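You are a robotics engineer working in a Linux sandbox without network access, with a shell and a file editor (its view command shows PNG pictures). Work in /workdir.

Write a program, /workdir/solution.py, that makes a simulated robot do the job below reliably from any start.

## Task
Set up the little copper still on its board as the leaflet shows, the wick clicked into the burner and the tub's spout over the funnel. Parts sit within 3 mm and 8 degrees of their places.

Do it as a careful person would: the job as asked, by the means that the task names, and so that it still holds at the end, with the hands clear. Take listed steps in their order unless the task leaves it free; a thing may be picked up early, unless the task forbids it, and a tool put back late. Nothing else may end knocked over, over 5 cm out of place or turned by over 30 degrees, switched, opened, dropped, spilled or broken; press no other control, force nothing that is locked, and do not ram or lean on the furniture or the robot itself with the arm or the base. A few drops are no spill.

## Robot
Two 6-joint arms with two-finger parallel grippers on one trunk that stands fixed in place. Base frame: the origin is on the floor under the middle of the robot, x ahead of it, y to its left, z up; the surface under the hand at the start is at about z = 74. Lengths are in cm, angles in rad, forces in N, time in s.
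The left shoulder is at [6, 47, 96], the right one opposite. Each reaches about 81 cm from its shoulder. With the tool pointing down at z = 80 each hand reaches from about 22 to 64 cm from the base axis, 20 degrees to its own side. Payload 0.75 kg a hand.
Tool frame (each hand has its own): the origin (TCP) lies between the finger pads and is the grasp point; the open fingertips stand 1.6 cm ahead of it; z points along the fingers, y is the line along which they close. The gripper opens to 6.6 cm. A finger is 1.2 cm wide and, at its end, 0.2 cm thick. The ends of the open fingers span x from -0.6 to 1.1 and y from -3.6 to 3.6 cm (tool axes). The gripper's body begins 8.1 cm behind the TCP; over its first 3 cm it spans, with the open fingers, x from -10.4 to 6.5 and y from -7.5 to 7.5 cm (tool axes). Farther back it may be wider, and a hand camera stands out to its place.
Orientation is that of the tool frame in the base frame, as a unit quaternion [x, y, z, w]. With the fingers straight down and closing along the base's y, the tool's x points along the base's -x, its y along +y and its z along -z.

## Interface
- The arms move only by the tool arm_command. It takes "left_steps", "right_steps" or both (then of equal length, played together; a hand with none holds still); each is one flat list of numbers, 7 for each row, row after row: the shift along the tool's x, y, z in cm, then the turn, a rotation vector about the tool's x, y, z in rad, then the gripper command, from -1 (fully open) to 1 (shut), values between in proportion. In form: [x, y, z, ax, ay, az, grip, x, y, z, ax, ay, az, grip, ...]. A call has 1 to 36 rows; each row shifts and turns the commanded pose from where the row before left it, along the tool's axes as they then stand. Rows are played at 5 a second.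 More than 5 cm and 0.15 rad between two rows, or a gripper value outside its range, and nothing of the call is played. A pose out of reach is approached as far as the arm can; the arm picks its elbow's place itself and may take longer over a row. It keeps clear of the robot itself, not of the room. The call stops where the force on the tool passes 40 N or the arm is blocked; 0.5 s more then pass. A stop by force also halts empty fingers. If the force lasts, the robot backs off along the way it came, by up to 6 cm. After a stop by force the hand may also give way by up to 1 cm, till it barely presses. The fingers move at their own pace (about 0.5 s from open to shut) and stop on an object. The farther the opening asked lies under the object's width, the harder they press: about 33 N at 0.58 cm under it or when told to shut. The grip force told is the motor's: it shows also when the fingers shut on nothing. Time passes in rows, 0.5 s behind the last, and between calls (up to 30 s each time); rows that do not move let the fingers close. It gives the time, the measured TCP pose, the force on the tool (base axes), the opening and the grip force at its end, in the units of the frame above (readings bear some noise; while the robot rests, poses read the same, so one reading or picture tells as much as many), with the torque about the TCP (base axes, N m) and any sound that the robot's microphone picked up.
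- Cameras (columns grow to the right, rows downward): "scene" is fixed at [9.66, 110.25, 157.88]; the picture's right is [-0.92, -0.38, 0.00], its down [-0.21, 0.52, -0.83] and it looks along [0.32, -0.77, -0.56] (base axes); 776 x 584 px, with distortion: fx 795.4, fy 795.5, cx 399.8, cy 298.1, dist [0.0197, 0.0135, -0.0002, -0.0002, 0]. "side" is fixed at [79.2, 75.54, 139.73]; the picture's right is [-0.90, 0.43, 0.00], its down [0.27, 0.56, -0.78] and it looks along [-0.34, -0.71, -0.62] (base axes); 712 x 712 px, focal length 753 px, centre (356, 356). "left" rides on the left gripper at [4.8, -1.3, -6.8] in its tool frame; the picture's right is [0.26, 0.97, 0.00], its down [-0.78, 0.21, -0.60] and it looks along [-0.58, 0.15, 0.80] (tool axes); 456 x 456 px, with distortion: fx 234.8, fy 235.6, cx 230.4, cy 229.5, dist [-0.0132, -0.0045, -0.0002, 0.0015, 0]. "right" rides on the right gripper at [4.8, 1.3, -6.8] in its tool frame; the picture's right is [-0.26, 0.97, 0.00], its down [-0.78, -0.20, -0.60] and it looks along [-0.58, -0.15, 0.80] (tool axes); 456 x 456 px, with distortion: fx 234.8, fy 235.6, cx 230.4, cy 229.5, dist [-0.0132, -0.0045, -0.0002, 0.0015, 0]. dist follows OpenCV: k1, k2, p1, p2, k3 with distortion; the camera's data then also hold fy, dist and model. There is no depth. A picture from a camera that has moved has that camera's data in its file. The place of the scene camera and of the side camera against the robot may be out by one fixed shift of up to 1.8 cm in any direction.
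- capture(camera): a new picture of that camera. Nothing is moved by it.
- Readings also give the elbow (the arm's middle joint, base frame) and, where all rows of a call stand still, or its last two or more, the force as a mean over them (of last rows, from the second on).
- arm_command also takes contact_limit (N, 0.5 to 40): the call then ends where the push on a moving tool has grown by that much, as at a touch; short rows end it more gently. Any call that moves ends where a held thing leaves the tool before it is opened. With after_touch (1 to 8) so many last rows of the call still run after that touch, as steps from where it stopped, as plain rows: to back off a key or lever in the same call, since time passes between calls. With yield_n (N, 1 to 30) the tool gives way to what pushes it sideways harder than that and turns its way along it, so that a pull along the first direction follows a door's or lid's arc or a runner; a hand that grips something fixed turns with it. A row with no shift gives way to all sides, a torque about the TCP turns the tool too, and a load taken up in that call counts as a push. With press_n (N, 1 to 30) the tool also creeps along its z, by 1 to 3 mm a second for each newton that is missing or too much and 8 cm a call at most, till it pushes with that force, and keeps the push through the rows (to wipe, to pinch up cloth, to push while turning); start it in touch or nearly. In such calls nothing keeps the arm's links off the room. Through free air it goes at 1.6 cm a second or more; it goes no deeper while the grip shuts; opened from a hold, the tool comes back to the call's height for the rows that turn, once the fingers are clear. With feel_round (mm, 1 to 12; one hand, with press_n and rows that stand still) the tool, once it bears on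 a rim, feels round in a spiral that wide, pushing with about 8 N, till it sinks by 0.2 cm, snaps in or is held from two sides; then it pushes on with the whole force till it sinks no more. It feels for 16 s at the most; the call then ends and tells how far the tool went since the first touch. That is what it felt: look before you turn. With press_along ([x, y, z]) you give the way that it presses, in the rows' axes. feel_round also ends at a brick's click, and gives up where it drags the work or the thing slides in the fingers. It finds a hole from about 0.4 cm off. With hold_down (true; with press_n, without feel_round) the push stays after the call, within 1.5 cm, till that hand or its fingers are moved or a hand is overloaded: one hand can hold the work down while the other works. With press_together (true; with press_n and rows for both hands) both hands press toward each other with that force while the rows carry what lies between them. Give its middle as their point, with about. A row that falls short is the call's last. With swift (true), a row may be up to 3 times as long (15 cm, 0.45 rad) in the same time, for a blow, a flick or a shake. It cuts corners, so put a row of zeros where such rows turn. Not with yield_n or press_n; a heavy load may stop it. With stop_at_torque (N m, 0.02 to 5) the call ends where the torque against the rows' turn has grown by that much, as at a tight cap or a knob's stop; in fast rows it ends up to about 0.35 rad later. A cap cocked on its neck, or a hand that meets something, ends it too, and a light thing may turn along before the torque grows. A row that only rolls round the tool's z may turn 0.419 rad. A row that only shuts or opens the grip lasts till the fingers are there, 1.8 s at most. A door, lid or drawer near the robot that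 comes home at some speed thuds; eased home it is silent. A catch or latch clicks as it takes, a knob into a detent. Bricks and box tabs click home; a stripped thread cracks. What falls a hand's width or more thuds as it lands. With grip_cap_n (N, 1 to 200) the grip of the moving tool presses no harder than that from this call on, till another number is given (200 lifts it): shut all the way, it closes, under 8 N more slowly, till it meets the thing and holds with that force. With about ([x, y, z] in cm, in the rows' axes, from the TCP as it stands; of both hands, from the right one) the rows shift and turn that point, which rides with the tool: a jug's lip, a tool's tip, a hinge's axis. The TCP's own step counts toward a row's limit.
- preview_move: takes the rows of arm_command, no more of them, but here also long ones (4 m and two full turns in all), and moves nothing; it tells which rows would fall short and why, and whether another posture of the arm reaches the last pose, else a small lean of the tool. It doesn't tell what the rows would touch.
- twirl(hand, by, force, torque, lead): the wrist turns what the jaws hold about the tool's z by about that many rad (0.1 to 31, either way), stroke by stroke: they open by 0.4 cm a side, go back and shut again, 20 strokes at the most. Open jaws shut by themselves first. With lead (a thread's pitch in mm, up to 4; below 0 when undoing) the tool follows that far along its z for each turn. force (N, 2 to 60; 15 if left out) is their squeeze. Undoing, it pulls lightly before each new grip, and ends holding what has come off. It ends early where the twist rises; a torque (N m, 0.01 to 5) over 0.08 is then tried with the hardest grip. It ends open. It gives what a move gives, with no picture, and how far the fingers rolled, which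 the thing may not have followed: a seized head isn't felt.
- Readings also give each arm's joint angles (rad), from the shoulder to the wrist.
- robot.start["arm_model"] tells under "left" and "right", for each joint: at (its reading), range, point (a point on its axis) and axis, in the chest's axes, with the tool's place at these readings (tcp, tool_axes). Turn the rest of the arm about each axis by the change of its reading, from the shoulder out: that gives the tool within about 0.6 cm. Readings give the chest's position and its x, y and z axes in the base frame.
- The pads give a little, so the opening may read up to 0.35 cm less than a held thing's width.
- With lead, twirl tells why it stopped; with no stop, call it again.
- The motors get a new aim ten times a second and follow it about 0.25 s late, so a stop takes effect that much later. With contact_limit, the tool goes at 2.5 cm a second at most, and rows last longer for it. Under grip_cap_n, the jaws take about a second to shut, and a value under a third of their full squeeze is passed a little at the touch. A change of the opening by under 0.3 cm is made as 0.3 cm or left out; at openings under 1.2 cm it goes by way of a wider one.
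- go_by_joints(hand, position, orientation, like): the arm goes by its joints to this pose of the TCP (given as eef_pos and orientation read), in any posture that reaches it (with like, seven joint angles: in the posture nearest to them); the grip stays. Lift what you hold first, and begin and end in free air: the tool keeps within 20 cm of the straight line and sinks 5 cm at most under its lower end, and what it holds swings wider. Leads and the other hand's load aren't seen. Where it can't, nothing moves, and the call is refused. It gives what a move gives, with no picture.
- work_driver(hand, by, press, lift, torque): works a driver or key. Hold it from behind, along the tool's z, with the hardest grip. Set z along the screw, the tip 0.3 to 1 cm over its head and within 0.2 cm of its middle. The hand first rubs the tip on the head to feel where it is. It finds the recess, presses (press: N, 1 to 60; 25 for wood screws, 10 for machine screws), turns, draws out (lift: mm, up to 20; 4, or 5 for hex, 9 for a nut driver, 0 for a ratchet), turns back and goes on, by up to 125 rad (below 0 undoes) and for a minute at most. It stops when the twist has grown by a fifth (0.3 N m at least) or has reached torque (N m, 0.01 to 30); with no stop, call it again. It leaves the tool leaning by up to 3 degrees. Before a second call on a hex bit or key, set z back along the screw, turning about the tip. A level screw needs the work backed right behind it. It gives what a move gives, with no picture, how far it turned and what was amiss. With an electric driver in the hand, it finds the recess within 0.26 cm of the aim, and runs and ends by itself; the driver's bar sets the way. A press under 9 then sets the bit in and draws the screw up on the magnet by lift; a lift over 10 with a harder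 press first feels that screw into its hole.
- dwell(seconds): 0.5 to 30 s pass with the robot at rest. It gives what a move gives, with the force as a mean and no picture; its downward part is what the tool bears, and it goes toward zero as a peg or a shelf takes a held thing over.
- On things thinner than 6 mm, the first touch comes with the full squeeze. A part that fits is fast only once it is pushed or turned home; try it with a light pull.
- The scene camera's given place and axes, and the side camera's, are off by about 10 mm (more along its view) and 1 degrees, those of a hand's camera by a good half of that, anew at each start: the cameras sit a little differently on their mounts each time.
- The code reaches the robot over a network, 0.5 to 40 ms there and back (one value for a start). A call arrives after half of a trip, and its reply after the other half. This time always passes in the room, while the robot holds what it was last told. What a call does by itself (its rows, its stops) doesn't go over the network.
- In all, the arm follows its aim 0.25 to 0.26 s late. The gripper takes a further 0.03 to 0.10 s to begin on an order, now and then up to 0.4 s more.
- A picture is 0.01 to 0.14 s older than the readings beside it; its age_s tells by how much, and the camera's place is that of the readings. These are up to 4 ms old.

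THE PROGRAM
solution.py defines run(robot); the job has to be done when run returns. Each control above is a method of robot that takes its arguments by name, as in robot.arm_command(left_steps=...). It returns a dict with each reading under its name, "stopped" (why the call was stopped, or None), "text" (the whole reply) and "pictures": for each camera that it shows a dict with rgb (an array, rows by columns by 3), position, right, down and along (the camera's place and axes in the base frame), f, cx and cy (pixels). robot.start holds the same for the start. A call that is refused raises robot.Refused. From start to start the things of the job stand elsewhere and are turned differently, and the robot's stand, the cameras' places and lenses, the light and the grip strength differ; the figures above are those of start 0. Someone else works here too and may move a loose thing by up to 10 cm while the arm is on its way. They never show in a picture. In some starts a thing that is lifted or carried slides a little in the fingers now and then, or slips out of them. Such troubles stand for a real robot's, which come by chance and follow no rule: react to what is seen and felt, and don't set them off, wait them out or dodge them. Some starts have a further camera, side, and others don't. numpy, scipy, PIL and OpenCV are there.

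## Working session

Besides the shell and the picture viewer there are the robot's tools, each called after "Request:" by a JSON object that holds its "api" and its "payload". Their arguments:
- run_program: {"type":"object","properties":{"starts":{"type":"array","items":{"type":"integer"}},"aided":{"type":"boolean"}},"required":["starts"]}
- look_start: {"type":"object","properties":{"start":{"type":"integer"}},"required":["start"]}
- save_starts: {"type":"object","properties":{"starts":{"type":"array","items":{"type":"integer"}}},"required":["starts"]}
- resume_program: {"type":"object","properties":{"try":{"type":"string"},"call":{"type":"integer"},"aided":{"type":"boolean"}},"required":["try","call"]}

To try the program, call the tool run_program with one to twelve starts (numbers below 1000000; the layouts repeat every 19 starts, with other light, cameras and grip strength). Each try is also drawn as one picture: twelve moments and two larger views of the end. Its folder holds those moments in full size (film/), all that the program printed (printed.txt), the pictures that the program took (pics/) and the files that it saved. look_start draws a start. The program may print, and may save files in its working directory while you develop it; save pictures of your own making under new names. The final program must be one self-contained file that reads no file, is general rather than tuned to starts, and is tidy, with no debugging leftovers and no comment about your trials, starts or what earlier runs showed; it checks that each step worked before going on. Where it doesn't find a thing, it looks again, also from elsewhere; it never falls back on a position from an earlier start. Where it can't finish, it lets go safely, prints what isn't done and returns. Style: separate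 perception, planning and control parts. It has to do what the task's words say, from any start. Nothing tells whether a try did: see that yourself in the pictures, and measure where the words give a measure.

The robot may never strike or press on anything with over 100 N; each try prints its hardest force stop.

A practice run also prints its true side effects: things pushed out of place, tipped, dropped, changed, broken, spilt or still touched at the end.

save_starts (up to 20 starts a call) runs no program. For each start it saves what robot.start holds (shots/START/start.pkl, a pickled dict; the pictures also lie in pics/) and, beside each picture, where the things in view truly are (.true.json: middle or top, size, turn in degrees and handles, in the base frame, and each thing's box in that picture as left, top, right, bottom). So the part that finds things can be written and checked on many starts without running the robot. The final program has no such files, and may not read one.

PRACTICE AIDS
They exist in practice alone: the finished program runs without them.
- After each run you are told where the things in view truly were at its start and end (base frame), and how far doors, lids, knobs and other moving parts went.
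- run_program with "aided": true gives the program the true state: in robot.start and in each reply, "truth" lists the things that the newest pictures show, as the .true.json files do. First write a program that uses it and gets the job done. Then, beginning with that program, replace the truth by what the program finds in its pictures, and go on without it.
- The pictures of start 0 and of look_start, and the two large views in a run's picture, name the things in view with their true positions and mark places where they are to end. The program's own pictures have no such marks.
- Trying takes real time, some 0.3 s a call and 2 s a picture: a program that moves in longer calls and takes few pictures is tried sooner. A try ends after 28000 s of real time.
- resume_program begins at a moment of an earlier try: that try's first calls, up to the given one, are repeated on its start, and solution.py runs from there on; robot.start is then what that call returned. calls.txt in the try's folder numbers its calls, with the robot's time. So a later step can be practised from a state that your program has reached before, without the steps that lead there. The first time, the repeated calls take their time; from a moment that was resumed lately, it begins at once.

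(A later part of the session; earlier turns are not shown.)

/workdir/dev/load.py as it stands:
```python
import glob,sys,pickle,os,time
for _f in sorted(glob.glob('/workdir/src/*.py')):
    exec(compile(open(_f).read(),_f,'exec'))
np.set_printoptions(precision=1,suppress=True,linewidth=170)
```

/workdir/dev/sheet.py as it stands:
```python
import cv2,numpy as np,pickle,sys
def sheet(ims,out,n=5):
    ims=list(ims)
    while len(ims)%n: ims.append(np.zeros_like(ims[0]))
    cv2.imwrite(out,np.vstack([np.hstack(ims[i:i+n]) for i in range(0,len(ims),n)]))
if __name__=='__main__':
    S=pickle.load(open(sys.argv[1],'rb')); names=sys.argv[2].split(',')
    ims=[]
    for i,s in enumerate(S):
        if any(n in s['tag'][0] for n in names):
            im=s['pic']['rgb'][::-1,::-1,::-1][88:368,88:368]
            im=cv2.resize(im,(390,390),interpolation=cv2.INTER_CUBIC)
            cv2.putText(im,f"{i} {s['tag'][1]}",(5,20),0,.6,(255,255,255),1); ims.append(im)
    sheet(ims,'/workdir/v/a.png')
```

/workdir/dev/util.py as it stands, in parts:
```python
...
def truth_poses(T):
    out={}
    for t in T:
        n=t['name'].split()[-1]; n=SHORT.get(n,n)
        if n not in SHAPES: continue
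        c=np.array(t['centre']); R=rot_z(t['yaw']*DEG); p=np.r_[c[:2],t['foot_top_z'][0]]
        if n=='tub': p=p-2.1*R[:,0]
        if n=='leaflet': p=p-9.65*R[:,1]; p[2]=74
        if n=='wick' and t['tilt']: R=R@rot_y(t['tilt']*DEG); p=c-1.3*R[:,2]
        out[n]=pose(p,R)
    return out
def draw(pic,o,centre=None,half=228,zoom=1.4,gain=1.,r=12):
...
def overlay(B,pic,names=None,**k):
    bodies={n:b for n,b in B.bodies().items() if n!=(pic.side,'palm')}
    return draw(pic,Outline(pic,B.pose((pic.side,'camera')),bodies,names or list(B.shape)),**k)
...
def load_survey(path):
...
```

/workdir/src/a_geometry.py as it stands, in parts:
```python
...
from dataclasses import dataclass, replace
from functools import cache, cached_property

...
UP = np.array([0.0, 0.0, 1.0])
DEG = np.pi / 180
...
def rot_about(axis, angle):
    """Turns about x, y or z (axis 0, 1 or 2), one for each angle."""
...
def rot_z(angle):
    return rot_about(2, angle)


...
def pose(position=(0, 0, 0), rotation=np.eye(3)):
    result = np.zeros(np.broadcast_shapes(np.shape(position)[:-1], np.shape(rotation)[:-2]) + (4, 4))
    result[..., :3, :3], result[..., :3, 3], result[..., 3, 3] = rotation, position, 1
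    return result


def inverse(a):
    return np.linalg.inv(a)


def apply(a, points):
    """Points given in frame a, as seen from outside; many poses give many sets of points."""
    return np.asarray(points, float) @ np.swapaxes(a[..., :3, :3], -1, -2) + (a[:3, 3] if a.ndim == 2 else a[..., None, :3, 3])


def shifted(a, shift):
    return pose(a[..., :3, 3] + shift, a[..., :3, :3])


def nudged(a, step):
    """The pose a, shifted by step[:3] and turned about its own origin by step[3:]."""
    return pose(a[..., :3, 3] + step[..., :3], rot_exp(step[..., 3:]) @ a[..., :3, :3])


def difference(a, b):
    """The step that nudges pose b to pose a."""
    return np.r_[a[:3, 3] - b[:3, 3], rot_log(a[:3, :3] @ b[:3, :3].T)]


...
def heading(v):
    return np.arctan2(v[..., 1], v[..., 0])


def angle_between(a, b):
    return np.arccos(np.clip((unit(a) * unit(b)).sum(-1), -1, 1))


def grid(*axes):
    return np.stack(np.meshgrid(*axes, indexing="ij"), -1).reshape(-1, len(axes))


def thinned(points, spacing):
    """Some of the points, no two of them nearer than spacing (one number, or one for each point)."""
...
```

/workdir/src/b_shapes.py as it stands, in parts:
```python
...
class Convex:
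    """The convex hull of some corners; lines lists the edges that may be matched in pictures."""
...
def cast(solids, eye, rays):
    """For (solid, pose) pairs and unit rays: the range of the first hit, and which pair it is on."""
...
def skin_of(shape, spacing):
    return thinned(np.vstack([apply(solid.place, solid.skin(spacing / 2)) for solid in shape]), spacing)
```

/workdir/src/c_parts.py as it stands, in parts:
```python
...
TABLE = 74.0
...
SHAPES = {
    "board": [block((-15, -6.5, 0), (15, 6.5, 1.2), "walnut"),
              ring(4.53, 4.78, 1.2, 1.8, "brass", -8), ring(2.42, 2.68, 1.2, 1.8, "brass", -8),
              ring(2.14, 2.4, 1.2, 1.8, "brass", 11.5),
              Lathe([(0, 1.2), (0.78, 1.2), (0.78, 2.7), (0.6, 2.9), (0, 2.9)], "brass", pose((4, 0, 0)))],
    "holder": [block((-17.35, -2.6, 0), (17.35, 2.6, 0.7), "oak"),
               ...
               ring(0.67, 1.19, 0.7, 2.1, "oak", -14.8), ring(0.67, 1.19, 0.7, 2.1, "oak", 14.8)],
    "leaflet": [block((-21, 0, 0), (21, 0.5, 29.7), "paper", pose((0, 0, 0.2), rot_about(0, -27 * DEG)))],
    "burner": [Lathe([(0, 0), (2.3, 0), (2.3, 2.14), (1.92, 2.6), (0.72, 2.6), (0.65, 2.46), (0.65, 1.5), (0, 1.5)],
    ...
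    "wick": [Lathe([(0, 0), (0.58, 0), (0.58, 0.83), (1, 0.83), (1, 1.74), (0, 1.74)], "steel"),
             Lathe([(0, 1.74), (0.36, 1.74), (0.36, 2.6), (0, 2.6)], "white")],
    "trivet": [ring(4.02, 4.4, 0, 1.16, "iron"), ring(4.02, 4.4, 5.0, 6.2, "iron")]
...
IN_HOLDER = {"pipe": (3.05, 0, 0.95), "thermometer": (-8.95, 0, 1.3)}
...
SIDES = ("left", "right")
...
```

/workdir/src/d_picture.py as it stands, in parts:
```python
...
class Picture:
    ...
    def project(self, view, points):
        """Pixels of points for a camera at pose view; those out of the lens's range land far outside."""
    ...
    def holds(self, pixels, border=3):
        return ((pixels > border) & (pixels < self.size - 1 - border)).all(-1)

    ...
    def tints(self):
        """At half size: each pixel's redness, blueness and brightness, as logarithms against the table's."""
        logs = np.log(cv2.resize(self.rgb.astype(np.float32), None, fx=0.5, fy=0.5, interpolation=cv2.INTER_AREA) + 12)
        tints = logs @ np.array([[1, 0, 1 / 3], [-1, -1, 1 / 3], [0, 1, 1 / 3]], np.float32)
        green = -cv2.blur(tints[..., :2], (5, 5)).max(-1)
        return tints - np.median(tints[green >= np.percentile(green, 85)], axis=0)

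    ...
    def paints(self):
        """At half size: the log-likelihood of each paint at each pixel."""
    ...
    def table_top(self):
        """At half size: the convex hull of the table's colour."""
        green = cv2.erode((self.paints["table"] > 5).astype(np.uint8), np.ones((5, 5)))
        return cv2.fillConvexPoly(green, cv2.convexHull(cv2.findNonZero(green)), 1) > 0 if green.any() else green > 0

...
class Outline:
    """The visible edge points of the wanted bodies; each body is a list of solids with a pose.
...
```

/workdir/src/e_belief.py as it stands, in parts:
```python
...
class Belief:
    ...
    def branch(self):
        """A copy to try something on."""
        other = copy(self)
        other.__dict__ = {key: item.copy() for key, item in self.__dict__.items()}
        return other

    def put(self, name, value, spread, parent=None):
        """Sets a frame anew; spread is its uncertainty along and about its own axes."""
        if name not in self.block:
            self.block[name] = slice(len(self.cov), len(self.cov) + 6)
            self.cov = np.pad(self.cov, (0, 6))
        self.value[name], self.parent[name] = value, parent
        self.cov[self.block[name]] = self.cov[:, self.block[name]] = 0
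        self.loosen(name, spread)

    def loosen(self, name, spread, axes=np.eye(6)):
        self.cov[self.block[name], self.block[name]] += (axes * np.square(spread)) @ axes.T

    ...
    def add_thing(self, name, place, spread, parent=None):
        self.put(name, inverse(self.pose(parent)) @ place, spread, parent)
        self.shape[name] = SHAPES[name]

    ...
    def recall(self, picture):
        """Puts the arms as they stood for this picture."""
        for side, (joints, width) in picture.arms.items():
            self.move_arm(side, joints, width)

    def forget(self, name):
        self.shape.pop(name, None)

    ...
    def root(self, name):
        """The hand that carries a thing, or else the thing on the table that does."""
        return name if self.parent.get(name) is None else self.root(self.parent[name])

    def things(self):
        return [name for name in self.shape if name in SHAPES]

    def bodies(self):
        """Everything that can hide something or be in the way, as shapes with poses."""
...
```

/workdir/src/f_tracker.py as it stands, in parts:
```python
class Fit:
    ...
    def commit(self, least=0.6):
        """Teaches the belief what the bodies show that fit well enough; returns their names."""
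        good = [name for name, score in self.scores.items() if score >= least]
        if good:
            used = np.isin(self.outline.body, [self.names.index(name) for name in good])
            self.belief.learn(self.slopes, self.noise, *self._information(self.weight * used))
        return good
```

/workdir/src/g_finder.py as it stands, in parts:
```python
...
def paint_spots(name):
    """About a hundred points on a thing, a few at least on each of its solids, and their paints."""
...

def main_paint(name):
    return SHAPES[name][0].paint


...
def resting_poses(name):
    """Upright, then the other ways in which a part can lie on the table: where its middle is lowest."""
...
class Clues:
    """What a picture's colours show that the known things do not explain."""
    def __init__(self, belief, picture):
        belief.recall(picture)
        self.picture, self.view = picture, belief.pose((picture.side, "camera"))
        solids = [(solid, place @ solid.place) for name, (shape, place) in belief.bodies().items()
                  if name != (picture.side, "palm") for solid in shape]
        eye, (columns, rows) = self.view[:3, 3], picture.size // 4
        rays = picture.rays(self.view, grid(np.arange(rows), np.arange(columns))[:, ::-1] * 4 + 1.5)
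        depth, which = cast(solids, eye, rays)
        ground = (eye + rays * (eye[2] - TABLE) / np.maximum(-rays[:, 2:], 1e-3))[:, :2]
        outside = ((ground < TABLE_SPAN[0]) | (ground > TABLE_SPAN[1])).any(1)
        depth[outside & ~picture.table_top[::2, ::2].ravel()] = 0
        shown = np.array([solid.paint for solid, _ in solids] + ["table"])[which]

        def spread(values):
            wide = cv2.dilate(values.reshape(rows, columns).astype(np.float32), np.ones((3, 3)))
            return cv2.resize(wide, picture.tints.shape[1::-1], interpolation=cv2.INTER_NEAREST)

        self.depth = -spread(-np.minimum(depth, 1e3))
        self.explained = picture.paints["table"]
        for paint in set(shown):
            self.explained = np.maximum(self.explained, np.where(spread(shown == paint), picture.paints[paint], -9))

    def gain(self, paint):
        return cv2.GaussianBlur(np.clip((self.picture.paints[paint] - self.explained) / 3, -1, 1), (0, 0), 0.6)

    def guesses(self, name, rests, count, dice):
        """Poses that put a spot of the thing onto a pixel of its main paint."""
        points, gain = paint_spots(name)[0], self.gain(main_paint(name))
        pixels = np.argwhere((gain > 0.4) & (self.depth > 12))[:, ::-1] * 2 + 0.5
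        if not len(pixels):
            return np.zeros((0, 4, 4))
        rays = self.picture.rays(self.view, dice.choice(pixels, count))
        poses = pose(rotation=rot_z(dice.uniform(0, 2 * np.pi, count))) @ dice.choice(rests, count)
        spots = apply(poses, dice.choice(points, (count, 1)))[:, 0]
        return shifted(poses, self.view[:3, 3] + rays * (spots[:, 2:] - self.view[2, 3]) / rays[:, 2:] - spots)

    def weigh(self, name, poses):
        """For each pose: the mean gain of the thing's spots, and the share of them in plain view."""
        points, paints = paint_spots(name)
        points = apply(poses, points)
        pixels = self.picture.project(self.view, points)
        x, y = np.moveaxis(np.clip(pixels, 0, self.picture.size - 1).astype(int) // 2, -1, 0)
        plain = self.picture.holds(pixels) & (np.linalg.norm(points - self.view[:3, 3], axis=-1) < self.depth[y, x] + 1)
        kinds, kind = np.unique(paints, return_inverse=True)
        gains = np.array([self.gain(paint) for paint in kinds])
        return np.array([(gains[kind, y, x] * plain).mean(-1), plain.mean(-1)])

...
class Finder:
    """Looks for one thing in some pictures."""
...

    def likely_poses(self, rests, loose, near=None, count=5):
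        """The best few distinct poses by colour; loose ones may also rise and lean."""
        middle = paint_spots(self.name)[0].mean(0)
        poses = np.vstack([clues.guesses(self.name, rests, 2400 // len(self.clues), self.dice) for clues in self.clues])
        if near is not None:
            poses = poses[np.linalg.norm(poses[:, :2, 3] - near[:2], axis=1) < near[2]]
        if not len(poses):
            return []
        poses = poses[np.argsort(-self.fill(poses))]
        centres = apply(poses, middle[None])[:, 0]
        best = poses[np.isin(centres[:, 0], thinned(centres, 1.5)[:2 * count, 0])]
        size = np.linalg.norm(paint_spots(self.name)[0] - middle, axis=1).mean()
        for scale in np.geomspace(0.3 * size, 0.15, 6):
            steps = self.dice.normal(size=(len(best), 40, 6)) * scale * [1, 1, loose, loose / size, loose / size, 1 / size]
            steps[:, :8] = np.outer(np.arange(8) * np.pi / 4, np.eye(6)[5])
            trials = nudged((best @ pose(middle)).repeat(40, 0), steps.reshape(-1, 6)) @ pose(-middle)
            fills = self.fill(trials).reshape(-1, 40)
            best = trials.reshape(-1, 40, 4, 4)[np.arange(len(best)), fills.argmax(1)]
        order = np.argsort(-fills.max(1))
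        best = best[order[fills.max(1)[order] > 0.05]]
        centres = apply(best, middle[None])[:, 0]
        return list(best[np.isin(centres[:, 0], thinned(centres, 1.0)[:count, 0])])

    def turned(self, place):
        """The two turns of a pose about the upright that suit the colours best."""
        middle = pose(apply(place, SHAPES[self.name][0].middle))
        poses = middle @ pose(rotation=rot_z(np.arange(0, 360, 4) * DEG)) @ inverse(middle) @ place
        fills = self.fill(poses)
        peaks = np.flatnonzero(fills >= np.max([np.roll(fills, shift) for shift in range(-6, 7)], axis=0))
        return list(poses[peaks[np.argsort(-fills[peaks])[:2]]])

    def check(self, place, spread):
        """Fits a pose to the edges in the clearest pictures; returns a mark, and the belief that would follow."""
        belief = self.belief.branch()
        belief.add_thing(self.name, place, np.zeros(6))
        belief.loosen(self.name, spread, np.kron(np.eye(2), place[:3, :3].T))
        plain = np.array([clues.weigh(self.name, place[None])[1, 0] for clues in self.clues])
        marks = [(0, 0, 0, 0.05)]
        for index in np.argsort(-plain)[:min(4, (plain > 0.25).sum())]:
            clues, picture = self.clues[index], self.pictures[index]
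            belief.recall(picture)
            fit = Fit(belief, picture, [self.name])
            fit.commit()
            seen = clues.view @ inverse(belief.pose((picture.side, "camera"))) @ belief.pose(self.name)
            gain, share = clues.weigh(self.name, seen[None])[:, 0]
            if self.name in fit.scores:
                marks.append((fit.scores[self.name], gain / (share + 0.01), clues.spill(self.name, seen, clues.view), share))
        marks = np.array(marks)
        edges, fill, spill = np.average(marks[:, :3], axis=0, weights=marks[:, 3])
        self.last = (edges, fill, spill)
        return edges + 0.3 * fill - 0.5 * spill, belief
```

```bash
cd /workdir; python - <<'E'
s=open('src/c_parts.py').read()
s=s.replace('''rot_about(0, -27 * DEG)))],''','''rot_about(0, -27 * DEG))),
                Convex(grid((-21, 21), (-3, -0.7), (-0.1, 0)), "table")],''')
open('src/c_parts.py','w').write(s)
s=open('src/g_finder.py').read()
s=s.replace('''        self.explained = picture.paints["table"]
''','''        self.explained = np.maximum(picture.paints["table"], np.max(list(picture.paints.values()), axis=0) - 4)
''')
s=s.replace('''    def gain(self, paint):
        return cv2.GaussianBlur(np.clip((self.picture.paints[paint] - self.explained) / 3, -1, 1), (0, 0), 0.6)
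''','''    def gain(self, paint, name=None):
        """From -1 to 1: how much a paint speaks for each pixel; less where it spreads wider than the named thing."""
        gain = cv2.GaussianBlur(np.clip((self.picture.paints[paint] - self.explained) / 3, -1, 1), (0, 0), 0.6)
        if name is None:
            return gain
        size = int(2.2 * extent(name) * self.picture.focal[0] / (self.view[2, 3] - TABLE)) | 1
        return gain - np.maximum(gain, 0) * cv2.blur(np.maximum(gain, 0), (size, size))
''')
s=s.replace("self.gain(main_paint(name))\n        pixels","self.gain(main_paint(name), name)\n        pixels")
s=s.replace("[self.gain(paint) for paint in kinds]","[self.gain(paint, name) for paint in kinds]")
s=s.replace('''def main_paint(''','''def extent(name):
    points = paint_spots(name)[0]
    return np.linalg.norm(points - points.mean(0), axis=1).mean()


def main_paint(''')
s=s.replace("        size = np.linalg.norm(paint_spots(self.name)[0] - middle, axis=1).mean()\n","        size = extent(self.name)\n")
s=s.replace('''        if near is not None:
            poses = poses[np.linalg.norm(poses[:, :2, 3] - near[:2], axis=1) < near[2]]
''','''        poses = poses[(poses[:, 0, 3] > 23) & (poses[:, 0, 3] < 76) & (np.abs(poses[:, 1, 3] - 5) < 69)]
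''').replace("loose, near=None, count","loose, count")
a=s.index('    def turned(');b=s.index('    def check(')
s=s[:a]+'''    def turned(self, belief):
        """With the thing's main solid taken as known: its best turn by colour and the opposite one, with their fills."""
        belief, place = belief.branch(), belief.pose(self.name)
        belief.shape[self.name] = SHAPES[self.name][:1]
        middle = pose(apply(place, SHAPES[self.name][0].middle))
        poses = middle @ pose(rotation=rot_z(np.arange(0, 360, 3) * DEG)) @ inverse(middle) @ place
        gain, plain = sum(Clues(belief, picture).weigh(self.name, poses) for picture in self.pictures)
        fills = gain / (plain.max() + 0.5)
        return [(poses[index], fills[index]) for index in (fills.argmax(), fills.argmax() - 60)]

'''+s[b:]
open('src/g_finder.py','w').write(s)
E
cat > dev/t5.py <<'E'
exec(open('/workdir/dev/util.py').read())
import itertools
ORDER=[(n,) for n in 'board holder pipe leaflet boiler tub trivet pillar coil helmet burner flask'.split()]+[('thermometer','sieve','funnel'),('wick',)]
for k in map(int,sys.argv[2:]):
    D,B,at,T=load_survey(f'/workdir/runs/016_start{k}/survey.pkl'); pics=[]; t0=time.time(); line=''
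    for s in D['shots']: s['P'].arms={h:(s['joints'][h],s['width'][h]) for h in SIDES}; pics.append(s['P'])
    for g in ORDER:
      RES={}
      for n in g:
        F=Finder(B,pics,n)
        R=resting_poses(n) if n=='wick' else pose((0,0,74))[None]
        C=F.likely_poses(R,0)
        if n in IN_HOLDER: C=[B.pose('holder')@pose(IN_HOLDER[n])]+C
        sp=(.8,.8,.01,.002,.002,.1) if n!='wick' else (.5,.5,.1,.1,.1,.4)
        RES[n]=[F.check(c,sp)+(F.last,) for c in C]
      def tot(c):
        P=[r[1].pose(n)[:3,3] for n,r in zip(g,c)]
        return sum(r[0] for r in c)-sum(np.linalg.norm(a-b)<3 for a,b in itertools.combinations(P,2))
      combo=max(itertools.product(*RES.values()),key=tot)
      for n,first in zip(g,combo):
        F=Finder(B,pics,n); res=RES[n]
        r2=[F.check(c,sp)+(F.last,f) for c,f in F.turned(first[1])]
        best=max(r2,key=lambda r:r[0]+r[3]); B=best[1]; e=difference(B.pose(n),T[n]); eb=difference(B.pose('board'),T['board'])
        wrong=[r[0] for r in res if np.linalg.norm(difference(r[1].pose(n),T[n])[:3])>2.5]
        bad=np.linalg.norm(e[:3]-eb[:3])>1.2 or (n in('board','holder','pipe','tub') and abs(e[5])>.1)
        line+=' %s %d/%d'%(n[:3],100*best[0],100*max(wrong+[0]))
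        if bad or sys.argv[1]=='v': print(k,n.ljust(8),'err',e[:3],int(e[5]/DEG) if n in('board','holder','pipe','tub','leaflet','wick') else '',' '.join(('*' if r is best or r is first else '')+'%d/%d/%d'%tuple(100*np.array(r[2])) for r in res+r2))
    print(k,line,round(time.time()-t0),flush=True)
E
cat > dev/both.sh <<'E'
export OMP_NUM_THREADS=1; (python $1 q 19 20 21 22 23 > /tmp/a.txt 2>&1 &  python $1 q 24 25 26 27 28 > /tmp/b.txt 2>&1; wait); cat /tmp/a.txt /tmp/b.txt
E
bash dev/both.sh dev/t5.py
```

```text
19 leaflet  err [ 0.4 -2.  -0. ] -23 87/32/10 71/25/0 70/27/21 71/25/0 *87/31/8 *53/6/36 58/-10/28
19 wick     err [37.9 -7.1  0.9] -59 *81/49/56 81/40/58 74/25/65 75/39/49 67/38/40 *79/48/54 77/47/59
19  boa 103/40 hol 105/41 pip 107/48 lea 36/78 boi 110/0 tub 104/63 tri 91/0 pil 113/0 coi 110/80 hel 105/0 bur 104/0 fla 105/0 the 104/111 sie 108/74 fun 110/91 wic 67/67 25
20 wick     err [ 30.  -52.2  -1. ] -113 73/47/18 *79/55/19 64/38/61 80/-29/22 73/25/23 76/54/20 *80/53/15
20  boa 105/65 hol 105/78 pip 102/40 lea 55/43 boi 100/55 tub 105/0 tri 90/0 pil 105/0 coi 109/78 hel 106/0 bur 99/0 fla 109/0 the 100/112 sie 108/80 fun 113/88 wic 88/86 24
21 holder   err [-0.1  0.4 -0. ] 179 *83/48/0 82/49/0 44/19/35 45/14/28 *82/48/0 86/37/0
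21 pipe     err [ 0.2  5.9 -0.1] 178 *69/-14/3 61/44/81 56/41/65 58/2/41 56/25/52 63/-22/1 *67/-12/3
21 wick     err [ 1.3  1.4 -1.2] -133 59/40/62 62/38/33 56/38/67 51/41/52 *78/6/17 74/0/13 *73/14/2
21  boa 104/0 hol 97/35 pip 62/63 lea 97/65 boi 108/65 tub 105/0 tri 93/0 pil 105/0 coi 106/74 hel 107/0 bur 103/0 fla 99/0 the 104/108 sie 104/32 fun 108/53 wic 76/57 25
22 wick     err [ 1.7  0.1 -1. ] -114 42/58/33 49/55/55 0/0/0 *77/18/6 57/30/34 *76/22/2 76/18/4
22  boa 108/0 hol 100/39 pip 110/36 lea 101/46 boi 104/56 tub 108/52 tri 98/0 pil 101/0 coi 113/77 hel 111/0 bur 94/0 fla 106/0 the 91/112 sie 110/98 fun 114/106 wic 82/49 24
23 leaflet  err [ 1.4  0.1 -0. ] 0 74/40/17 71/34/10 *87/33/10 66/14/52 67/14/42 *82/37/12 73/7/11
23 thermometer err [-16.8 -17.1   0. ]  67/-91/0 83/39/0 94/48/0 *95/44/0 69/36/50 62/32/69 *95/43/0 96/40/0
23 funnel   err [17.6 17.1  0. ]  94/50/0 90/47/0 61/35/55 59/40/47 *90/24/0 *89/23/0 89/18/0
23 wick     err [ 0.8 -0.5 -1.1] -102 62/40/50 71/27/33 66/34/64 63/34/35 *77/11/2 *79/12/3 75/-8/15
23  boa 105/0 hol 99/65 pip 104/37 lea 87/78 boi 113/58 tub 103/0 tri 101/57 pil 108/0 coi 102/80 hel 111/0 bur 106/0 fla 104/0 the 108/109 sie 110/70 fun 96/104 wic 81/62 25
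24 wick     err [ 1.1  1.5 -1.1] 26 45/55/65 33/56/33 71/5/24 68/27/29 *82/13/16 *72/25/0 80/18/15
24  boa 103/58 hol 104/80 pip 100/39 lea 97/35 boi 98/53 tub 107/70 tri 94/0 pil 108/0 coi 109/67 hel 111/0 bur 99/0 fla 109/0 the 105/110 sie 108/100 fun 109/95 wic 80/62 25
25 thermometer err [-12.6 -48.   -0. ]  62/-95/0 93/50/6 *96/41/3 74/34/7 0/0/0 0/0/0 *96/41/0 96/38/3
25 funnel   err [14.5 47.8 -0. ]  95/50/0 85/52/26 *75/35/0 0/0/0 51/30/22 *78/28/0 78/31/3
25 wick     err [ 2.1  0.6 -1. ] 26 *68/20/11 55/54/23 0/0/0 0/0/0 0/0/0 *70/14/6 65/18/9
25  boa 105/66 hol 99/73 pip 104/37 lea 86/87 boi 104/50 tub 103/60 tri 87/0 pil 104/0 coi 105/74 hel 109/0 bur 100/0 fla 108/0 the 109/107 sie 108/66 fun 87/87 wic 71/68 24
26 wick     err [-0.1  1.4 -1. ] 111 52/46/49 *77/22/7 62/20/43 57/44/33 54/47/34 *77/26/8 78/24/4
26  boa 106/58 hol 102/80 pip 109/49 lea 97/73 boi 104/0 tub 101/0 tri 96/0 pil 108/0 coi 109/71 hel 109/0 bur 100/0 fla 106/0 the 93/108 sie 106/78 fun 111/84 wic 80/53 25
27 sieve    err [  0.9 -90.1   0. ]  *81/59/3 46/39/77 0/0/0 0/0/0 68/17/13 *79/30/6 73/15/4
27 funnel   err [-0.5 87.3  0. ]  94/59/0 *86/63/0 52/69/44 52/60/26 0/0/0 *86/62/0 86/64/0
27 wick     err [35.1  7.7 -1.2] -6 51/59/54 42/47/51 56/43/55 *79/27/17 70/36/22 77/26/20 *78/26/17
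27  boa 107/0 hol 106/0 pip 106/39 lea 93/70 boi 105/55 tub 107/44 tri 97/0 pil 108/0 coi 109/79 hel 110/0 bur 95/0 fla 112/0 the 106/106 sie 85/98 fun 105/105 wic 78/78 24
28 wick     err [-0.2 -0.9 -1.1] 40 *77/31/1 40/41/61 48/39/71 47/30/28 72/25/8 *75/23/3 71/29/3
28  boa 108/64 hol 98/72 pip 103/60 lea 89/42 boi 103/57 tub 100/0 tri 92/0 pil 107/0 coi 102/69 hel 109/0 bur 95/0 fla 102/0 the 105/108 sie 106/67 fun 111/76 wic 80/75 26
```

```bash
cd /workdir; cat > src/g_finder.py <<'E'

# =====================================================================================
# Perception: finding a thing whose pose is unknown, first by its colours, then by its edges
# =====================================================================================


class Sought:
    """A thing with whatever rides on it, and about a hundred spots on it with their paints."""

    def __init__(self, belief, name):
        self.names = [name] + [other for other in belief.things() if other != name and belief.root(other) == name]
        self.shape = list(SHAPES[name])
        for rider in self.names[1:]:
            self.shape += placed(SHAPES[rider], inverse(belief.pose(name)) @ belief.pose(rider))
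        spacings = np.array([0.3 + solid.reach / 20 for solid in self.shape])
        skins = [skin_of([solid], spacing) for solid, spacing in zip(self.shape, spacings)]
        areas = [len(skin) for skin in skins] * spacings ** 2
        dice = np.random.default_rng(0)
        spots = [(point, solid.paint) for solid, skin, share in zip(self.shape, skins, areas / areas.sum())
                 for point in dice.permutation(skin)[:int(min(7, 50 / len(skins)) + 80 * share)]]
        self.spots, self.paints = (np.array(column) for column in zip(*spots))
        self.middle = self.spots.mean(0)
        self.extent = np.linalg.norm(self.spots - self.middle, axis=1).mean()


def resting_poses(name):
    """The ways in which a part may stand or lie on the table: one for each side of its profile's hull."""
    hull = ConvexHull(skin_of(SHAPES[name], 0.2)[:, 1:].round(1))
    tilts = np.array([-np.pi / 2 - heading(plane) for plane, ends in zip(hull.equations, hull.points[hull.simplices])
                      if np.linalg.norm(ends[0] - ends[1]) > 0.7])
    return on_table(name, rot_about(0, tilts))


def on_table(name, turns):
    return pose(np.outer(TABLE - (skin_of(SHAPES[name], 0.3) @ turns[:, 2].T).min(0), UP), turns)


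class Clues:
    """What a picture's colours show that the known things do not explain."""

    def __init__(self, belief, picture, sought):
        belief.recall(picture)
        self.picture, self.sought, self.view = picture, sought, belief.pose((picture.side, "camera"))
        solids = [(solid, place @ solid.place) for name, (shape, place) in belief.bodies().items()
                  if name != (picture.side, "palm") for solid in shape]
        eye, (columns, rows) = self.view[:3, 3], picture.size // 4
        rays = picture.rays(self.view, grid(np.arange(rows), np.arange(columns))[:, ::-1] * 4 + 1.5)
        depth, which = cast(solids, eye, rays)
        ground = (eye + rays * (eye[2] - TABLE) / np.maximum(-rays[:, 2:], 1e-3))[:, :2]
        outside = ((ground < TABLE_SPAN[0]) | (ground > TABLE_SPAN[1])).any(1)
        depth[outside & ~picture.table_top[::2, ::2].ravel()] = 0

        def widened(values):
            wide = cv2.dilate(values.reshape(rows, columns).astype(np.float32), np.ones((3, 3)))
            return cv2.resize(wide, picture.tints.shape[1::-1], interpolation=cv2.INTER_NEAREST)

        self.depth = -widened(-np.minimum(depth, 1e3))
        shown = np.array([solid.paint for solid, _ in solids] + ["table"])[which]
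        explained = np.maximum(picture.paints["table"], np.max(list(picture.paints.values()), axis=0) - 4)
        for paint in set(shown):
            explained = np.maximum(explained, np.where(widened(shown == paint), picture.paints[paint], -9))
        kinds, self.kind = np.unique(sought.paints, return_inverse=True)
        gains = [cv2.GaussianBlur(np.clip((picture.paints[paint] - explained) / 3, -1, 1), (0, 0), 0.6) for paint in kinds]
        self.main = gains[self.kind[0]]
        window = (int(2.2 * sought.extent * picture.focal[0] / (eye[2] - TABLE)) | 1,) * 2
        self.gains = np.array([gain - gain.clip(0) * cv2.blur(gain.clip(0), window) for gain in gains])

    def guesses(self, rests, count, dice):
        """Poses that put some spot of the thing onto a pixel of its main paint."""
        pixels = np.argwhere((self.gains[self.kind[0]] > 0.3) & (self.depth > 8))[:, ::-1] * 2 + 0.5
        if not len(pixels):
            return np.zeros((0, 4, 4))
        rays = self.picture.rays(self.view, dice.choice(pixels, count))
        poses = pose(rotation=rot_z(dice.uniform(0, 2 * np.pi, count))) @ dice.choice(rests, count)
        spots = apply(poses, dice.choice(self.sought.spots, (count, 1)))[:, 0]
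        return shifted(poses, self.view[:3, 3] + rays * (spots[:, 2:] - self.view[2, 3]) / rays[:, 2:] - spots)

    def weigh(self, poses):
        """For each pose: the mean gain of the thing's spots, and the share of them in plain view."""
        points = apply(poses, self.sought.spots)
        pixels = self.picture.project(self.view, points)
        x, y = np.moveaxis(np.clip(pixels, 0, self.picture.size - 1).astype(int) // 2, -1, 0)
        plain = self.picture.holds(pixels) & (np.linalg.norm(points - self.view[:3, 3], axis=-1) < self.depth[y, x] + 1)
        return np.array([(self.gains[self.kind, y, x] * plain).mean(-1), plain.mean(-1)])

    def spill(self, place):
        """The share of the thing's outline beyond which its paint goes on."""
        outline = Outline(self.picture, self.view, {None: (self.sought.shape, place)}, [None])
        pixels = outline.pixels + 2.9 * outline.normals
        if not len(pixels):
            return 0.0
        solids = [(solid, place @ solid.place) for solid in self.sought.shape]
        x, y = pixels.T.astype(int) // 2
        counted = (cast(solids, self.view[:3, 3], self.picture.rays(self.view, pixels))[1] < 0) & (self.depth[y, x] > 8)
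        return (self.main[y, x] > 0.3)[counted].sum() / (counted.sum() + 3)


@dataclass
class Find:
    """A pose that was checked against the pictures, and the belief that follows if it is taken."""
    mark: float
    place: np.ndarray
    spread: tuple
    belief: Belief


class Finder:
    """Looks for one thing in some pictures."""

    STANDING, LYING, LOOSE = (0.8, 0.8, 0.01, 0.002, 0.002, 0.1), (0.5, 0.5, 0.08, 0.08, 0.08, 0.3), (0.5,) * 3 + (0.3,) * 3

    def __init__(self, belief, pictures, name):
        self.name, self.pictures, self.sought = name, pictures, Sought(belief, name)
        self.belief, self.dice = belief, np.random.default_rng(0)
        self.clues = self._clues(belief, [])

    def _clues(self, belief, known):
        belief = belief.branch()
        belief.shape.update({name: [] for name in self.sought.names} | {self.name: known})
        if self.name not in belief.value:
            belief.forget(self.name)
        return [Clues(belief, picture, self.sought) for picture in self.pictures]

    def _fill(self, poses):
        gain, plain = sum(clues.weigh(poses) for clues in self.clues)
        return gain / (plain + 0.5)

    def _distinct(self, poses, spacing, count):
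        """The best of the poses that lie at least spacing apart."""
        fills = self._fill(poses)
        poses = poses[np.argsort(-fills)[:(fills > 0.02).sum()]]
        centres = apply(poses, self.sought.middle[None])[:, 0]
        return poses[np.isin(centres[:, 0], thinned(centres, spacing)[:count, 0])][:count]

    def finds(self, rests, spread, count=5):
        """The few poses that suit the colours best, each checked."""
        poses = np.vstack([clues.guesses(rests, 2400 // len(self.clues), self.dice) for clues in self.clues])
        best = self._distinct(poses[((poses[:, :2, 3] > (23, -64)) & (poses[:, :2, 3] < (76, 74))).all(1)], 1.5, 2 * count)
        if not len(best):
            return []
        free, size, middle = spread == self.LOOSE, self.sought.extent, self.sought.middle
        for scale in np.geomspace(0.3 * size, 0.15, 6):
            steps = self.dice.normal(size=(len(best), 40, 6)) * scale * [1, 1, free, free / size, free / size, 1 / size]
            steps[:, :8] = np.outer(np.arange(8) * np.pi / 4, np.eye(6)[5])
            trials = nudged((best @ pose(middle)).repeat(40, 0), steps.reshape(-1, 6)) @ pose(-middle)
            best = trials.reshape(-1, 40, 4, 4)[np.arange(len(best)), self._fill(trials).reshape(-1, 40).argmax(1)]
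        return [self.check(place, spread) for place in self._distinct(best, 1.0, count)]

    def check(self, place, spread):
        """Fits a pose to the edges in the clearest pictures."""
        belief = self.belief.branch()
        belief.add_thing(self.name, place, np.zeros(6))
        belief.loosen(self.name, spread, np.kron(np.eye(2), place[:3, :3].T))
        plain = np.array([clues.weigh(place[None])[1, 0] for clues in self.clues])
        marks, weights = [0.0], [0.03]
        for index in np.argsort(-plain)[:min(4, (plain > 0.2).sum())]:
            clues = self.clues[index]
            belief.recall(clues.picture)
            fit = Fit(belief, clues.picture, self.sought.names)
            fit.commit()
            seen = clues.view @ inverse(belief.pose((clues.picture.side, "camera"))) @ belief.pose(self.name)
            gain, share = clues.weigh(seen[None])[:, 0]
            if fit.scores:
                marks.append(np.mean(list(fit.scores.values())) + 0.3 * gain / (share + 0.01) - 0.5 * clues.spill(seen))
                weights.append(share)
        return Find(np.average(marks, weights=weights), belief.pose(self.name), spread, belief)

    def best_turn(self, find):
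        """With the thing's main solid taken as known, its other solids tell how it is turned."""
        middle = pose(apply(find.place, self.sought.shape[0].middle))
        poses = middle @ pose(rotation=rot_z(np.arange(0, 360, 3) * DEG)) @ inverse(middle) @ find.place
        gain, plain = sum(clues.weigh(poses) for clues in self._clues(find.belief, self.sought.shape[:1]))
        fills = gain / (plain.max() + 0.5)
        finds = {index: self.check(poses[index], find.spread) for index in {0, 60, fills.argmax()}}
        return finds[max(finds, key=lambda index: finds[index].mark + fills[index])]


def find_things(belief, pictures, names, tipped=False):
    """Finds things that look alike, each in a place of its own, and tells the belief; returns their marks."""
    choices = []
    for name in names:
        finder = Finder(belief, pictures, name)
        finds = finder.finds(pose(TABLE * UP)[None], Finder.STANDING)
        if name in IN_HOLDER and "holder" in belief.shape:
            finds.append(finder.check(belief.pose("holder") @ pose(IN_HOLDER[name]), Finder.STANDING))
        if name == "wick" or (tipped and name in SEATS):
            finds += finder.finds(resting_poses(name), Finder.LYING)
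            turns = Rotation.random(200, random_state=0).as_matrix()
            loose = finder.finds(shifted(on_table(name, turns), np.outer(np.linspace(0, 1.5, 200), UP)), Finder.LOOSE)
            finds += [replace(find, mark=find.mark - 0.05) for find in loose]
        choices.append([find for find in finds if find.mark > 0.7] + [None])

    def worth(choice):
        finds = [find for find in choice if find]
        return sum(find.mark for find in finds) - sum(np.linalg.norm(a.place[:3, 3] - b.place[:3, 3]) < 3
                                                      for a, b in combinations(finds, 2))

    marks = {}
    for name, find in zip(names, max(product(*choices), key=worth)):
        if find:
            find = Finder(belief, pictures, name).best_turn(find)
            belief.adopt(find.belief)
            marks[name] = find.mark
    return marks
E
cat >> src/b_shapes.py <<'E'


def placed(shape, place):
    shape = [copy(solid) for solid in shape]
    for solid in shape:
        solid.place = place @ solid.place
    return shape
E
sed -i 's/^from functools import cache, cached_property/from functools import cache, cached_property\nfrom itertools import combinations, product/' src/a_geometry.py
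python - <<'E'
s=open('/workdir/src/e_belief.py').read()
s=s.replace('''    def put(self''','''    def adopt(self, other):
        self.__dict__ = other.__dict__

    def put(self''')
open('/workdir/src/e_belief.py','w').write(s)
E
cat > dev/t5.py <<'E'
exec(open('/workdir/dev/util.py').read())
ORDER=[(n,) for n in 'board holder leaflet boiler tub trivet pillar coil helmet burner flask'.split()]+[('thermometer','sieve','funnel'),('wick',)]
if sys.argv[2]=='19': print([(int(round(angle_between(r[:3,2],UP)/DEG)),round(float(r[2,3])-74,1)) for r in resting_poses('wick')])
for k in map(int,sys.argv[2:]):
    D,B,at,T=load_survey(f'/workdir/runs/016_start{k}/survey.pkl'); pics=[]; t0=time.time(); line=''
    for s in D['shots']: s['P'].arms={h:(s['joints'][h],s['width'][h]) for h in SIDES}; pics.append(s['P'])
    B.add_thing('holder',pose(),np.zeros(6)); B.add_thing('pipe',pose(IN_HOLDER['pipe']),(.08,.08,.05,.015,.01,.01),'holder')
    for g in ORDER:
      marks=find_things(B,pics,g)
      for n in g:
        if n not in marks: print(k,n,'NOT FOUND'); continue
        e=difference(B.pose(n),T[n]); eb=difference(B.pose('board'),T['board'])
        if n=='wick': e[:3]=apply(B.pose(n),[0,0,1.3])-apply(T[n],[0,0,1.3]); e[5]=angle_between(B.pose(n)[:3,2],T[n][:3,2])
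        bad=np.linalg.norm(e[:3]-eb[:3])>1.2 or (n in('board','holder','pipe','tub','leaflet','wick') and abs(e[5])>.1)
        line+=' %s %d'%(n[:3],100*marks[n])
        if bad: print(k,n.ljust(8),'err',e[:3],int(e[5]/DEG),int(angle_between(B.pose(n)[:3,2],UP)/DEG))
    print(k,line,round(time.time()-t0),flush=True)
E
bash dev/both.sh dev/t5.py
```

```text
[(90, 1.0), (90, 1.0), (63, 0.4), (63, 0.5), (0, 0.0), (131, 1.9), (131, 2.0)]
19 wick     err [ 0.3 -0.6  0.3] 90 0
19  boa 104 hol 111 lea 93 boi 112 tub 105 tri 89 pil 113 coi 111 hel 106 bur 107 fla 106 the 105 sie 110 fun 112 wic 81 28
20 wick     err [-0.3 -0.   0.3] 90 0
20  boa 106 hol 110 lea 101 boi 104 tub 106 tri 92 pil 106 coi 111 hel 107 bur 103 fla 110 the 102 sie 109 fun 113 wic 82 26
21 wick     err [ 0.9  0.1 -0.2] 62 147
21  boa 106 hol 108 lea 99 boi 109 tub 106 tri 92 pil 106 coi 107 hel 105 bur 104 fla 102 the 106 sie 107 fun 111 wic 75 26
22 board NOT FOUND
Traceback (most recent call last):
  File "/workdir/dev/t5.py", line 12, in <module>
    e=difference(B.pose(n),T[n]); eb=difference(B.pose('board'),T['board'])
                                                ~~~~~~^^^^^^^^^
  File "/workdir/src/e_belief.py", line 88, in pose
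    return pose() if name is None else self.pose(self.parent[name]) @ self.value[name]
                                                 ~~~~~~~~~~~^^^^^^
KeyError: 'board'
24 board NOT FOUND
Traceback (most recent call last):
  File "/workdir/dev/t5.py", line 12, in <module>
    e=difference(B.pose(n),T[n]); eb=difference(B.pose('board'),T['board'])
                                                ~~~~~~^^^^^^^^^
  File "/workdir/src/e_belief.py", line 88, in pose
    return pose() if name is None else self.pose(self.parent[name]) @ self.value[name]
                                                 ~~~~~~~~~~~^^^^^^
KeyError: 'board'
```

```bash
cd /workdir; python - <<'E'
s=open('/workdir/src/g_finder.py').read()
s=s.replace("find.mark > 0.7] + [None])","find.mark > 0.4] + [None])")
s=s.replace('''        if find:
            find = Finder(belief, pictures, name).best_turn(find)
''','''        find = find and Finder(belief, pictures, name).best_turn(find)
        if find and find.mark > 0.7:
''')
open('/workdir/src/g_finder.py','w').write(s)
E
bash dev/both.sh dev/t5.py
```

```text
[(90, 1.0), (90, 1.0), (63, 0.4), (63, 0.5), (0, 0.0), (131, 1.9), (131, 2.0)]
19 wick     err [ 0.3 -0.6  0.3] 90 0
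19  boa 104 hol 111 lea 93 boi 112 tub 105 tri 89 pil 113 coi 111 hel 106 bur 107 fla 106 the 105 sie 110 fun 112 wic 81 27
20 wick     err [-0.3 -0.   0.3] 90 0
20  boa 106 hol 110 lea 101 boi 104 tub 106 tri 92 pil 106 coi 111 hel 107 bur 103 fla 110 the 102 sie 109 fun 113 wic 82 28
21 wick     err [ 0.9  0.1 -0.2] 62 147
21  boa 106 hol 108 lea 99 boi 109 tub 106 tri 92 pil 106 coi 107 hel 105 bur 104 fla 102 the 106 sie 107 fun 111 wic 75 26
22 wick     err [0.1 0.7 0.3] 90 0
22  boa 109 hol 110 lea 103 boi 106 tub 109 tri 99 pil 103 coi 113 hel 112 bur 94 fla 106 the 95 sie 112 fun 114 wic 81 27
23 wick     err [45.9 -2.4  0. ] 117 62
23  boa 107 hol 108 lea 95 boi 113 tub 104 tri 103 pil 110 coi 106 hel 113 bur 110 fla 106 the 95 sie 111 fun 112 wic 85 26
24 board NOT FOUND
Traceback (most recent call last):
  File "/workdir/dev/t5.py", line 12, in <module>
    e=difference(B.pose(n),T[n]); eb=difference(B.pose('board'),T['board'])
                                                ~~~~~~^^^^^^^^^
  File "/workdir/src/e_belief.py", line 88, in pose
    return pose() if name is None else self.pose(self.parent[name]) @ self.value[name]
                                                 ~~~~~~~~~~~^^^^^^
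KeyError: 'board'
```

```bash
cd /workdir; cat > dev/t6.py <<'E'
exec(open('/workdir/dev/util.py').read())
def prep(k):
    D,B,at,T=load_survey(f'/workdir/runs/016_start{k}/survey.pkl'); pics=[]
    for s in D['shots']: s['P'].arms={h:(s['joints'][h],s['width'][h]) for h in SIDES}; pics.append(s['P'])
    return B,pics,T
B,pics,T=prep(24); F=Finder(B,pics,'board'); print(T['board'][:3,3],heading(T['board'][:3,0]))
print([(round(f.mark,2),f.place[:2,3],round(heading(f.place[:3,0]),2)) for f in F.finds(pose(TABLE*UP)[None],F.STANDING)], F._fill(T['board'][None]), F.check(T['board'],F.STANDING).mark)
ims=[]
for c in F.clues[1:3]+F.clues[5:7]:
    g=c.gains[c.kind[0]]; im=np.dstack([np.clip(-g,0,1),np.clip(g,0,1),(c.depth<8)*.6])*255; ims.append(cv2.resize(im.astype(np.uint8)[::-1,::-1],(319,319)))
for c in F.clues[1:3]+F.clues[5:7]:
    ims.append(draw(c.picture,Outline(c.picture,c.view,{'b':(SHAPES['board'],T['board'])},['b']),zoom=.7))
# wick close-ups in surveys
for k in (19,20,22,23):
    B,pics,T=prep(k)
    for n,p in T.items(): B.add_thing(n,p,(.04,.04,.01,.002,.002,.005))
    best=None
    for p in pics:
        B.recall(p); Fit(B,p,[n for n in T if n not in('wick','leaflet')]).commit(); v=B.pose((p.side,'camera')); px=p.project(v,T['wick'][:3,3]); d=np.linalg.norm(px-(228,140))
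        if best is None or d<best[0]: best=(d,overlay(B,p,['wick'],centre=px,half=16,zoom=319.1/32,r=24))
    ims.append(best[1])
sheet(ims,'/workdir/v/a.png',4)
E
python dev/t6.py
```

```text
[50.   0.4 74. ] -1.6057029118347832
[] [0.] 1.0398955232288474
```

View /workdir/v/a.png

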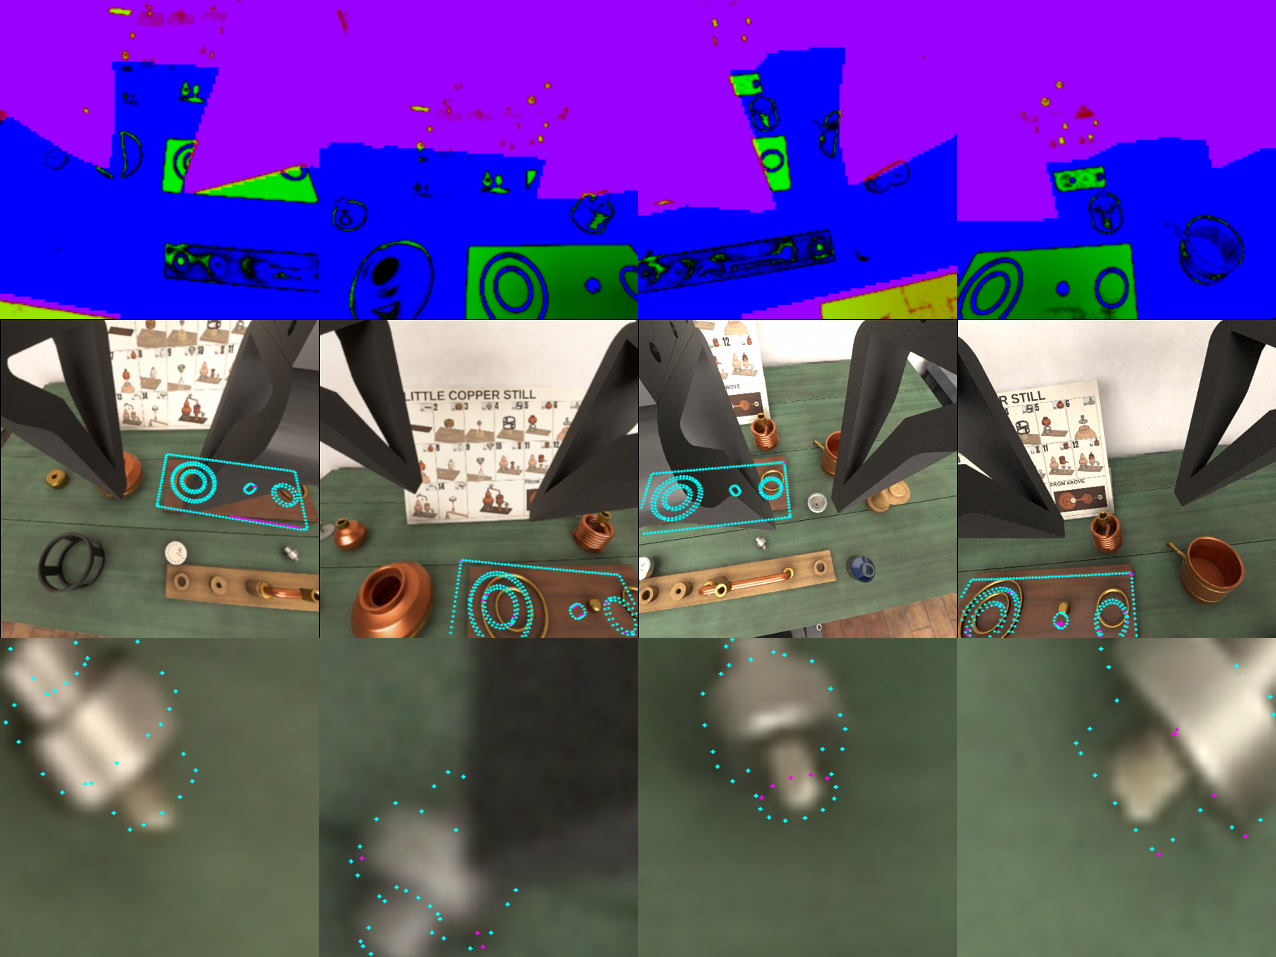

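```bash
cd /workdir; python - <<'E'
s=open('/workdir/src/g_finder.py').read()
s=s.replace('''        self.main = gains[self.kind[0]]
''','''        self.main = gains[self.kind[0]]
        gains = [gain if paint == "table" else np.maximum(gain, np.minimum(self.main, 0.4))
                 for gain, paint in zip(gains, kinds)]
''')
s=s.replace("(fills > 0.02).sum()","(fills > -0.1).sum()")
open('/workdir/src/g_finder.py','w').write(s)
s=open('/workdir/src/c_parts.py').read()
s=s.replace('''(0.36, 2.6), (0, 2.6)], "white")''','''(0.36, 2.6), (0, 2.6)], "steel")''')
open('/workdir/src/c_parts.py','w').write(s)
E
sed -i "s/R=R@rot_y(t\['tilt'\]\*DEG); p=c-1.3/R=R@rot_y(-t['tilt']*DEG); p=c-1.3/" dev/util.py
bash dev/both.sh dev/t5.py
```

```text
[(90, 1.0), (90, 1.0), (63, 0.4), (63, 0.5), (0, 0.0), (131, 1.9), (131, 2.0)]
19 wick     err [ 0.3 -0.4 -0.1] 156 69
19  boa 103 hol 111 lea 93 boi 111 tub 106 tri 90 pil 113 coi 110 hel 107 bur 108 fla 106 the 105 sie 109 fun 112 wic 86 29
20 wick     err [-0.1  0.5 -0.6] 144 56
20  boa 105 hol 110 lea 101 boi 104 tub 107 tri 92 pil 106 coi 112 hel 107 bur 100 fla 110 the 101 sie 109 fun 114 wic 95 29
21 wick NOT FOUND
21  boa 105 hol 108 lea 99 boi 108 tub 105 tri 92 pil 106 coi 107 hel 106 bur 102 fla 103 the 105 sie 105 fun 109 29
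22 wick     err [0.2 0.  0.3] 90 9
22  boa 110 hol 109 lea 103 boi 106 tub 109 tri 99 pil 103 coi 114 hel 112 bur 97 fla 107 the 93 sie 113 fun 114 wic 85 28
23 leaflet  err [ 1.2 -0.6 -0. ] 0 0
23 wick NOT FOUND
23  boa 106 hol 108 lea 95 boi 114 tub 105 tri 103 pil 109 coi 106 hel 113 bur 109 fla 106 the 98 sie 112 fun 111 25
24 wick     err [ 0.1  0.4 -0.2] 163 74
24  boa 103 hol 109 lea 99 boi 99 tub 109 tri 96 pil 114 coi 113 hel 112 bur 100 fla 111 the 105 sie 112 fun 112 wic 90 28
25 thermometer err [-12.9 -48.1  -0. ] 133 0
25 funnel   err [14.3 47.8 -0. ] -46 0
25 wick     err [0.9 0.1 0.3] 90 0
25  boa 109 hol 108 lea 91 boi 104 tub 105 tri 87 pil 105 coi 106 hel 110 bur 102 fla 109 the 111 sie 110 fun 92 wic 74 27
26 wick     err [ 0.2  0.  -0.7] 87 160
26  boa 107 hol 110 lea 101 boi 104 tub 102 tri 95 pil 110 coi 111 hel 111 bur 103 fla 107 the 90 sie 107 fun 112 wic 87 29
27 wick     err [ 0.1 -0.4 -0.7] 59 4
27  boa 110 hol 112 lea 95 boi 106 tub 109 tri 98 pil 111 coi 111 hel 110 bur 94 fla 113 the 107 sie 105 fun 114 wic 79 27
28 wick     err [-0.1  0.4  0.3] 89 0
28  boa 109 hol 106 lea 98 boi 104 tub 108 tri 93 pil 108 coi 104 hel 110 bur 96 fla 106 the 107 sie 106 fun 113 wic 79 26
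```

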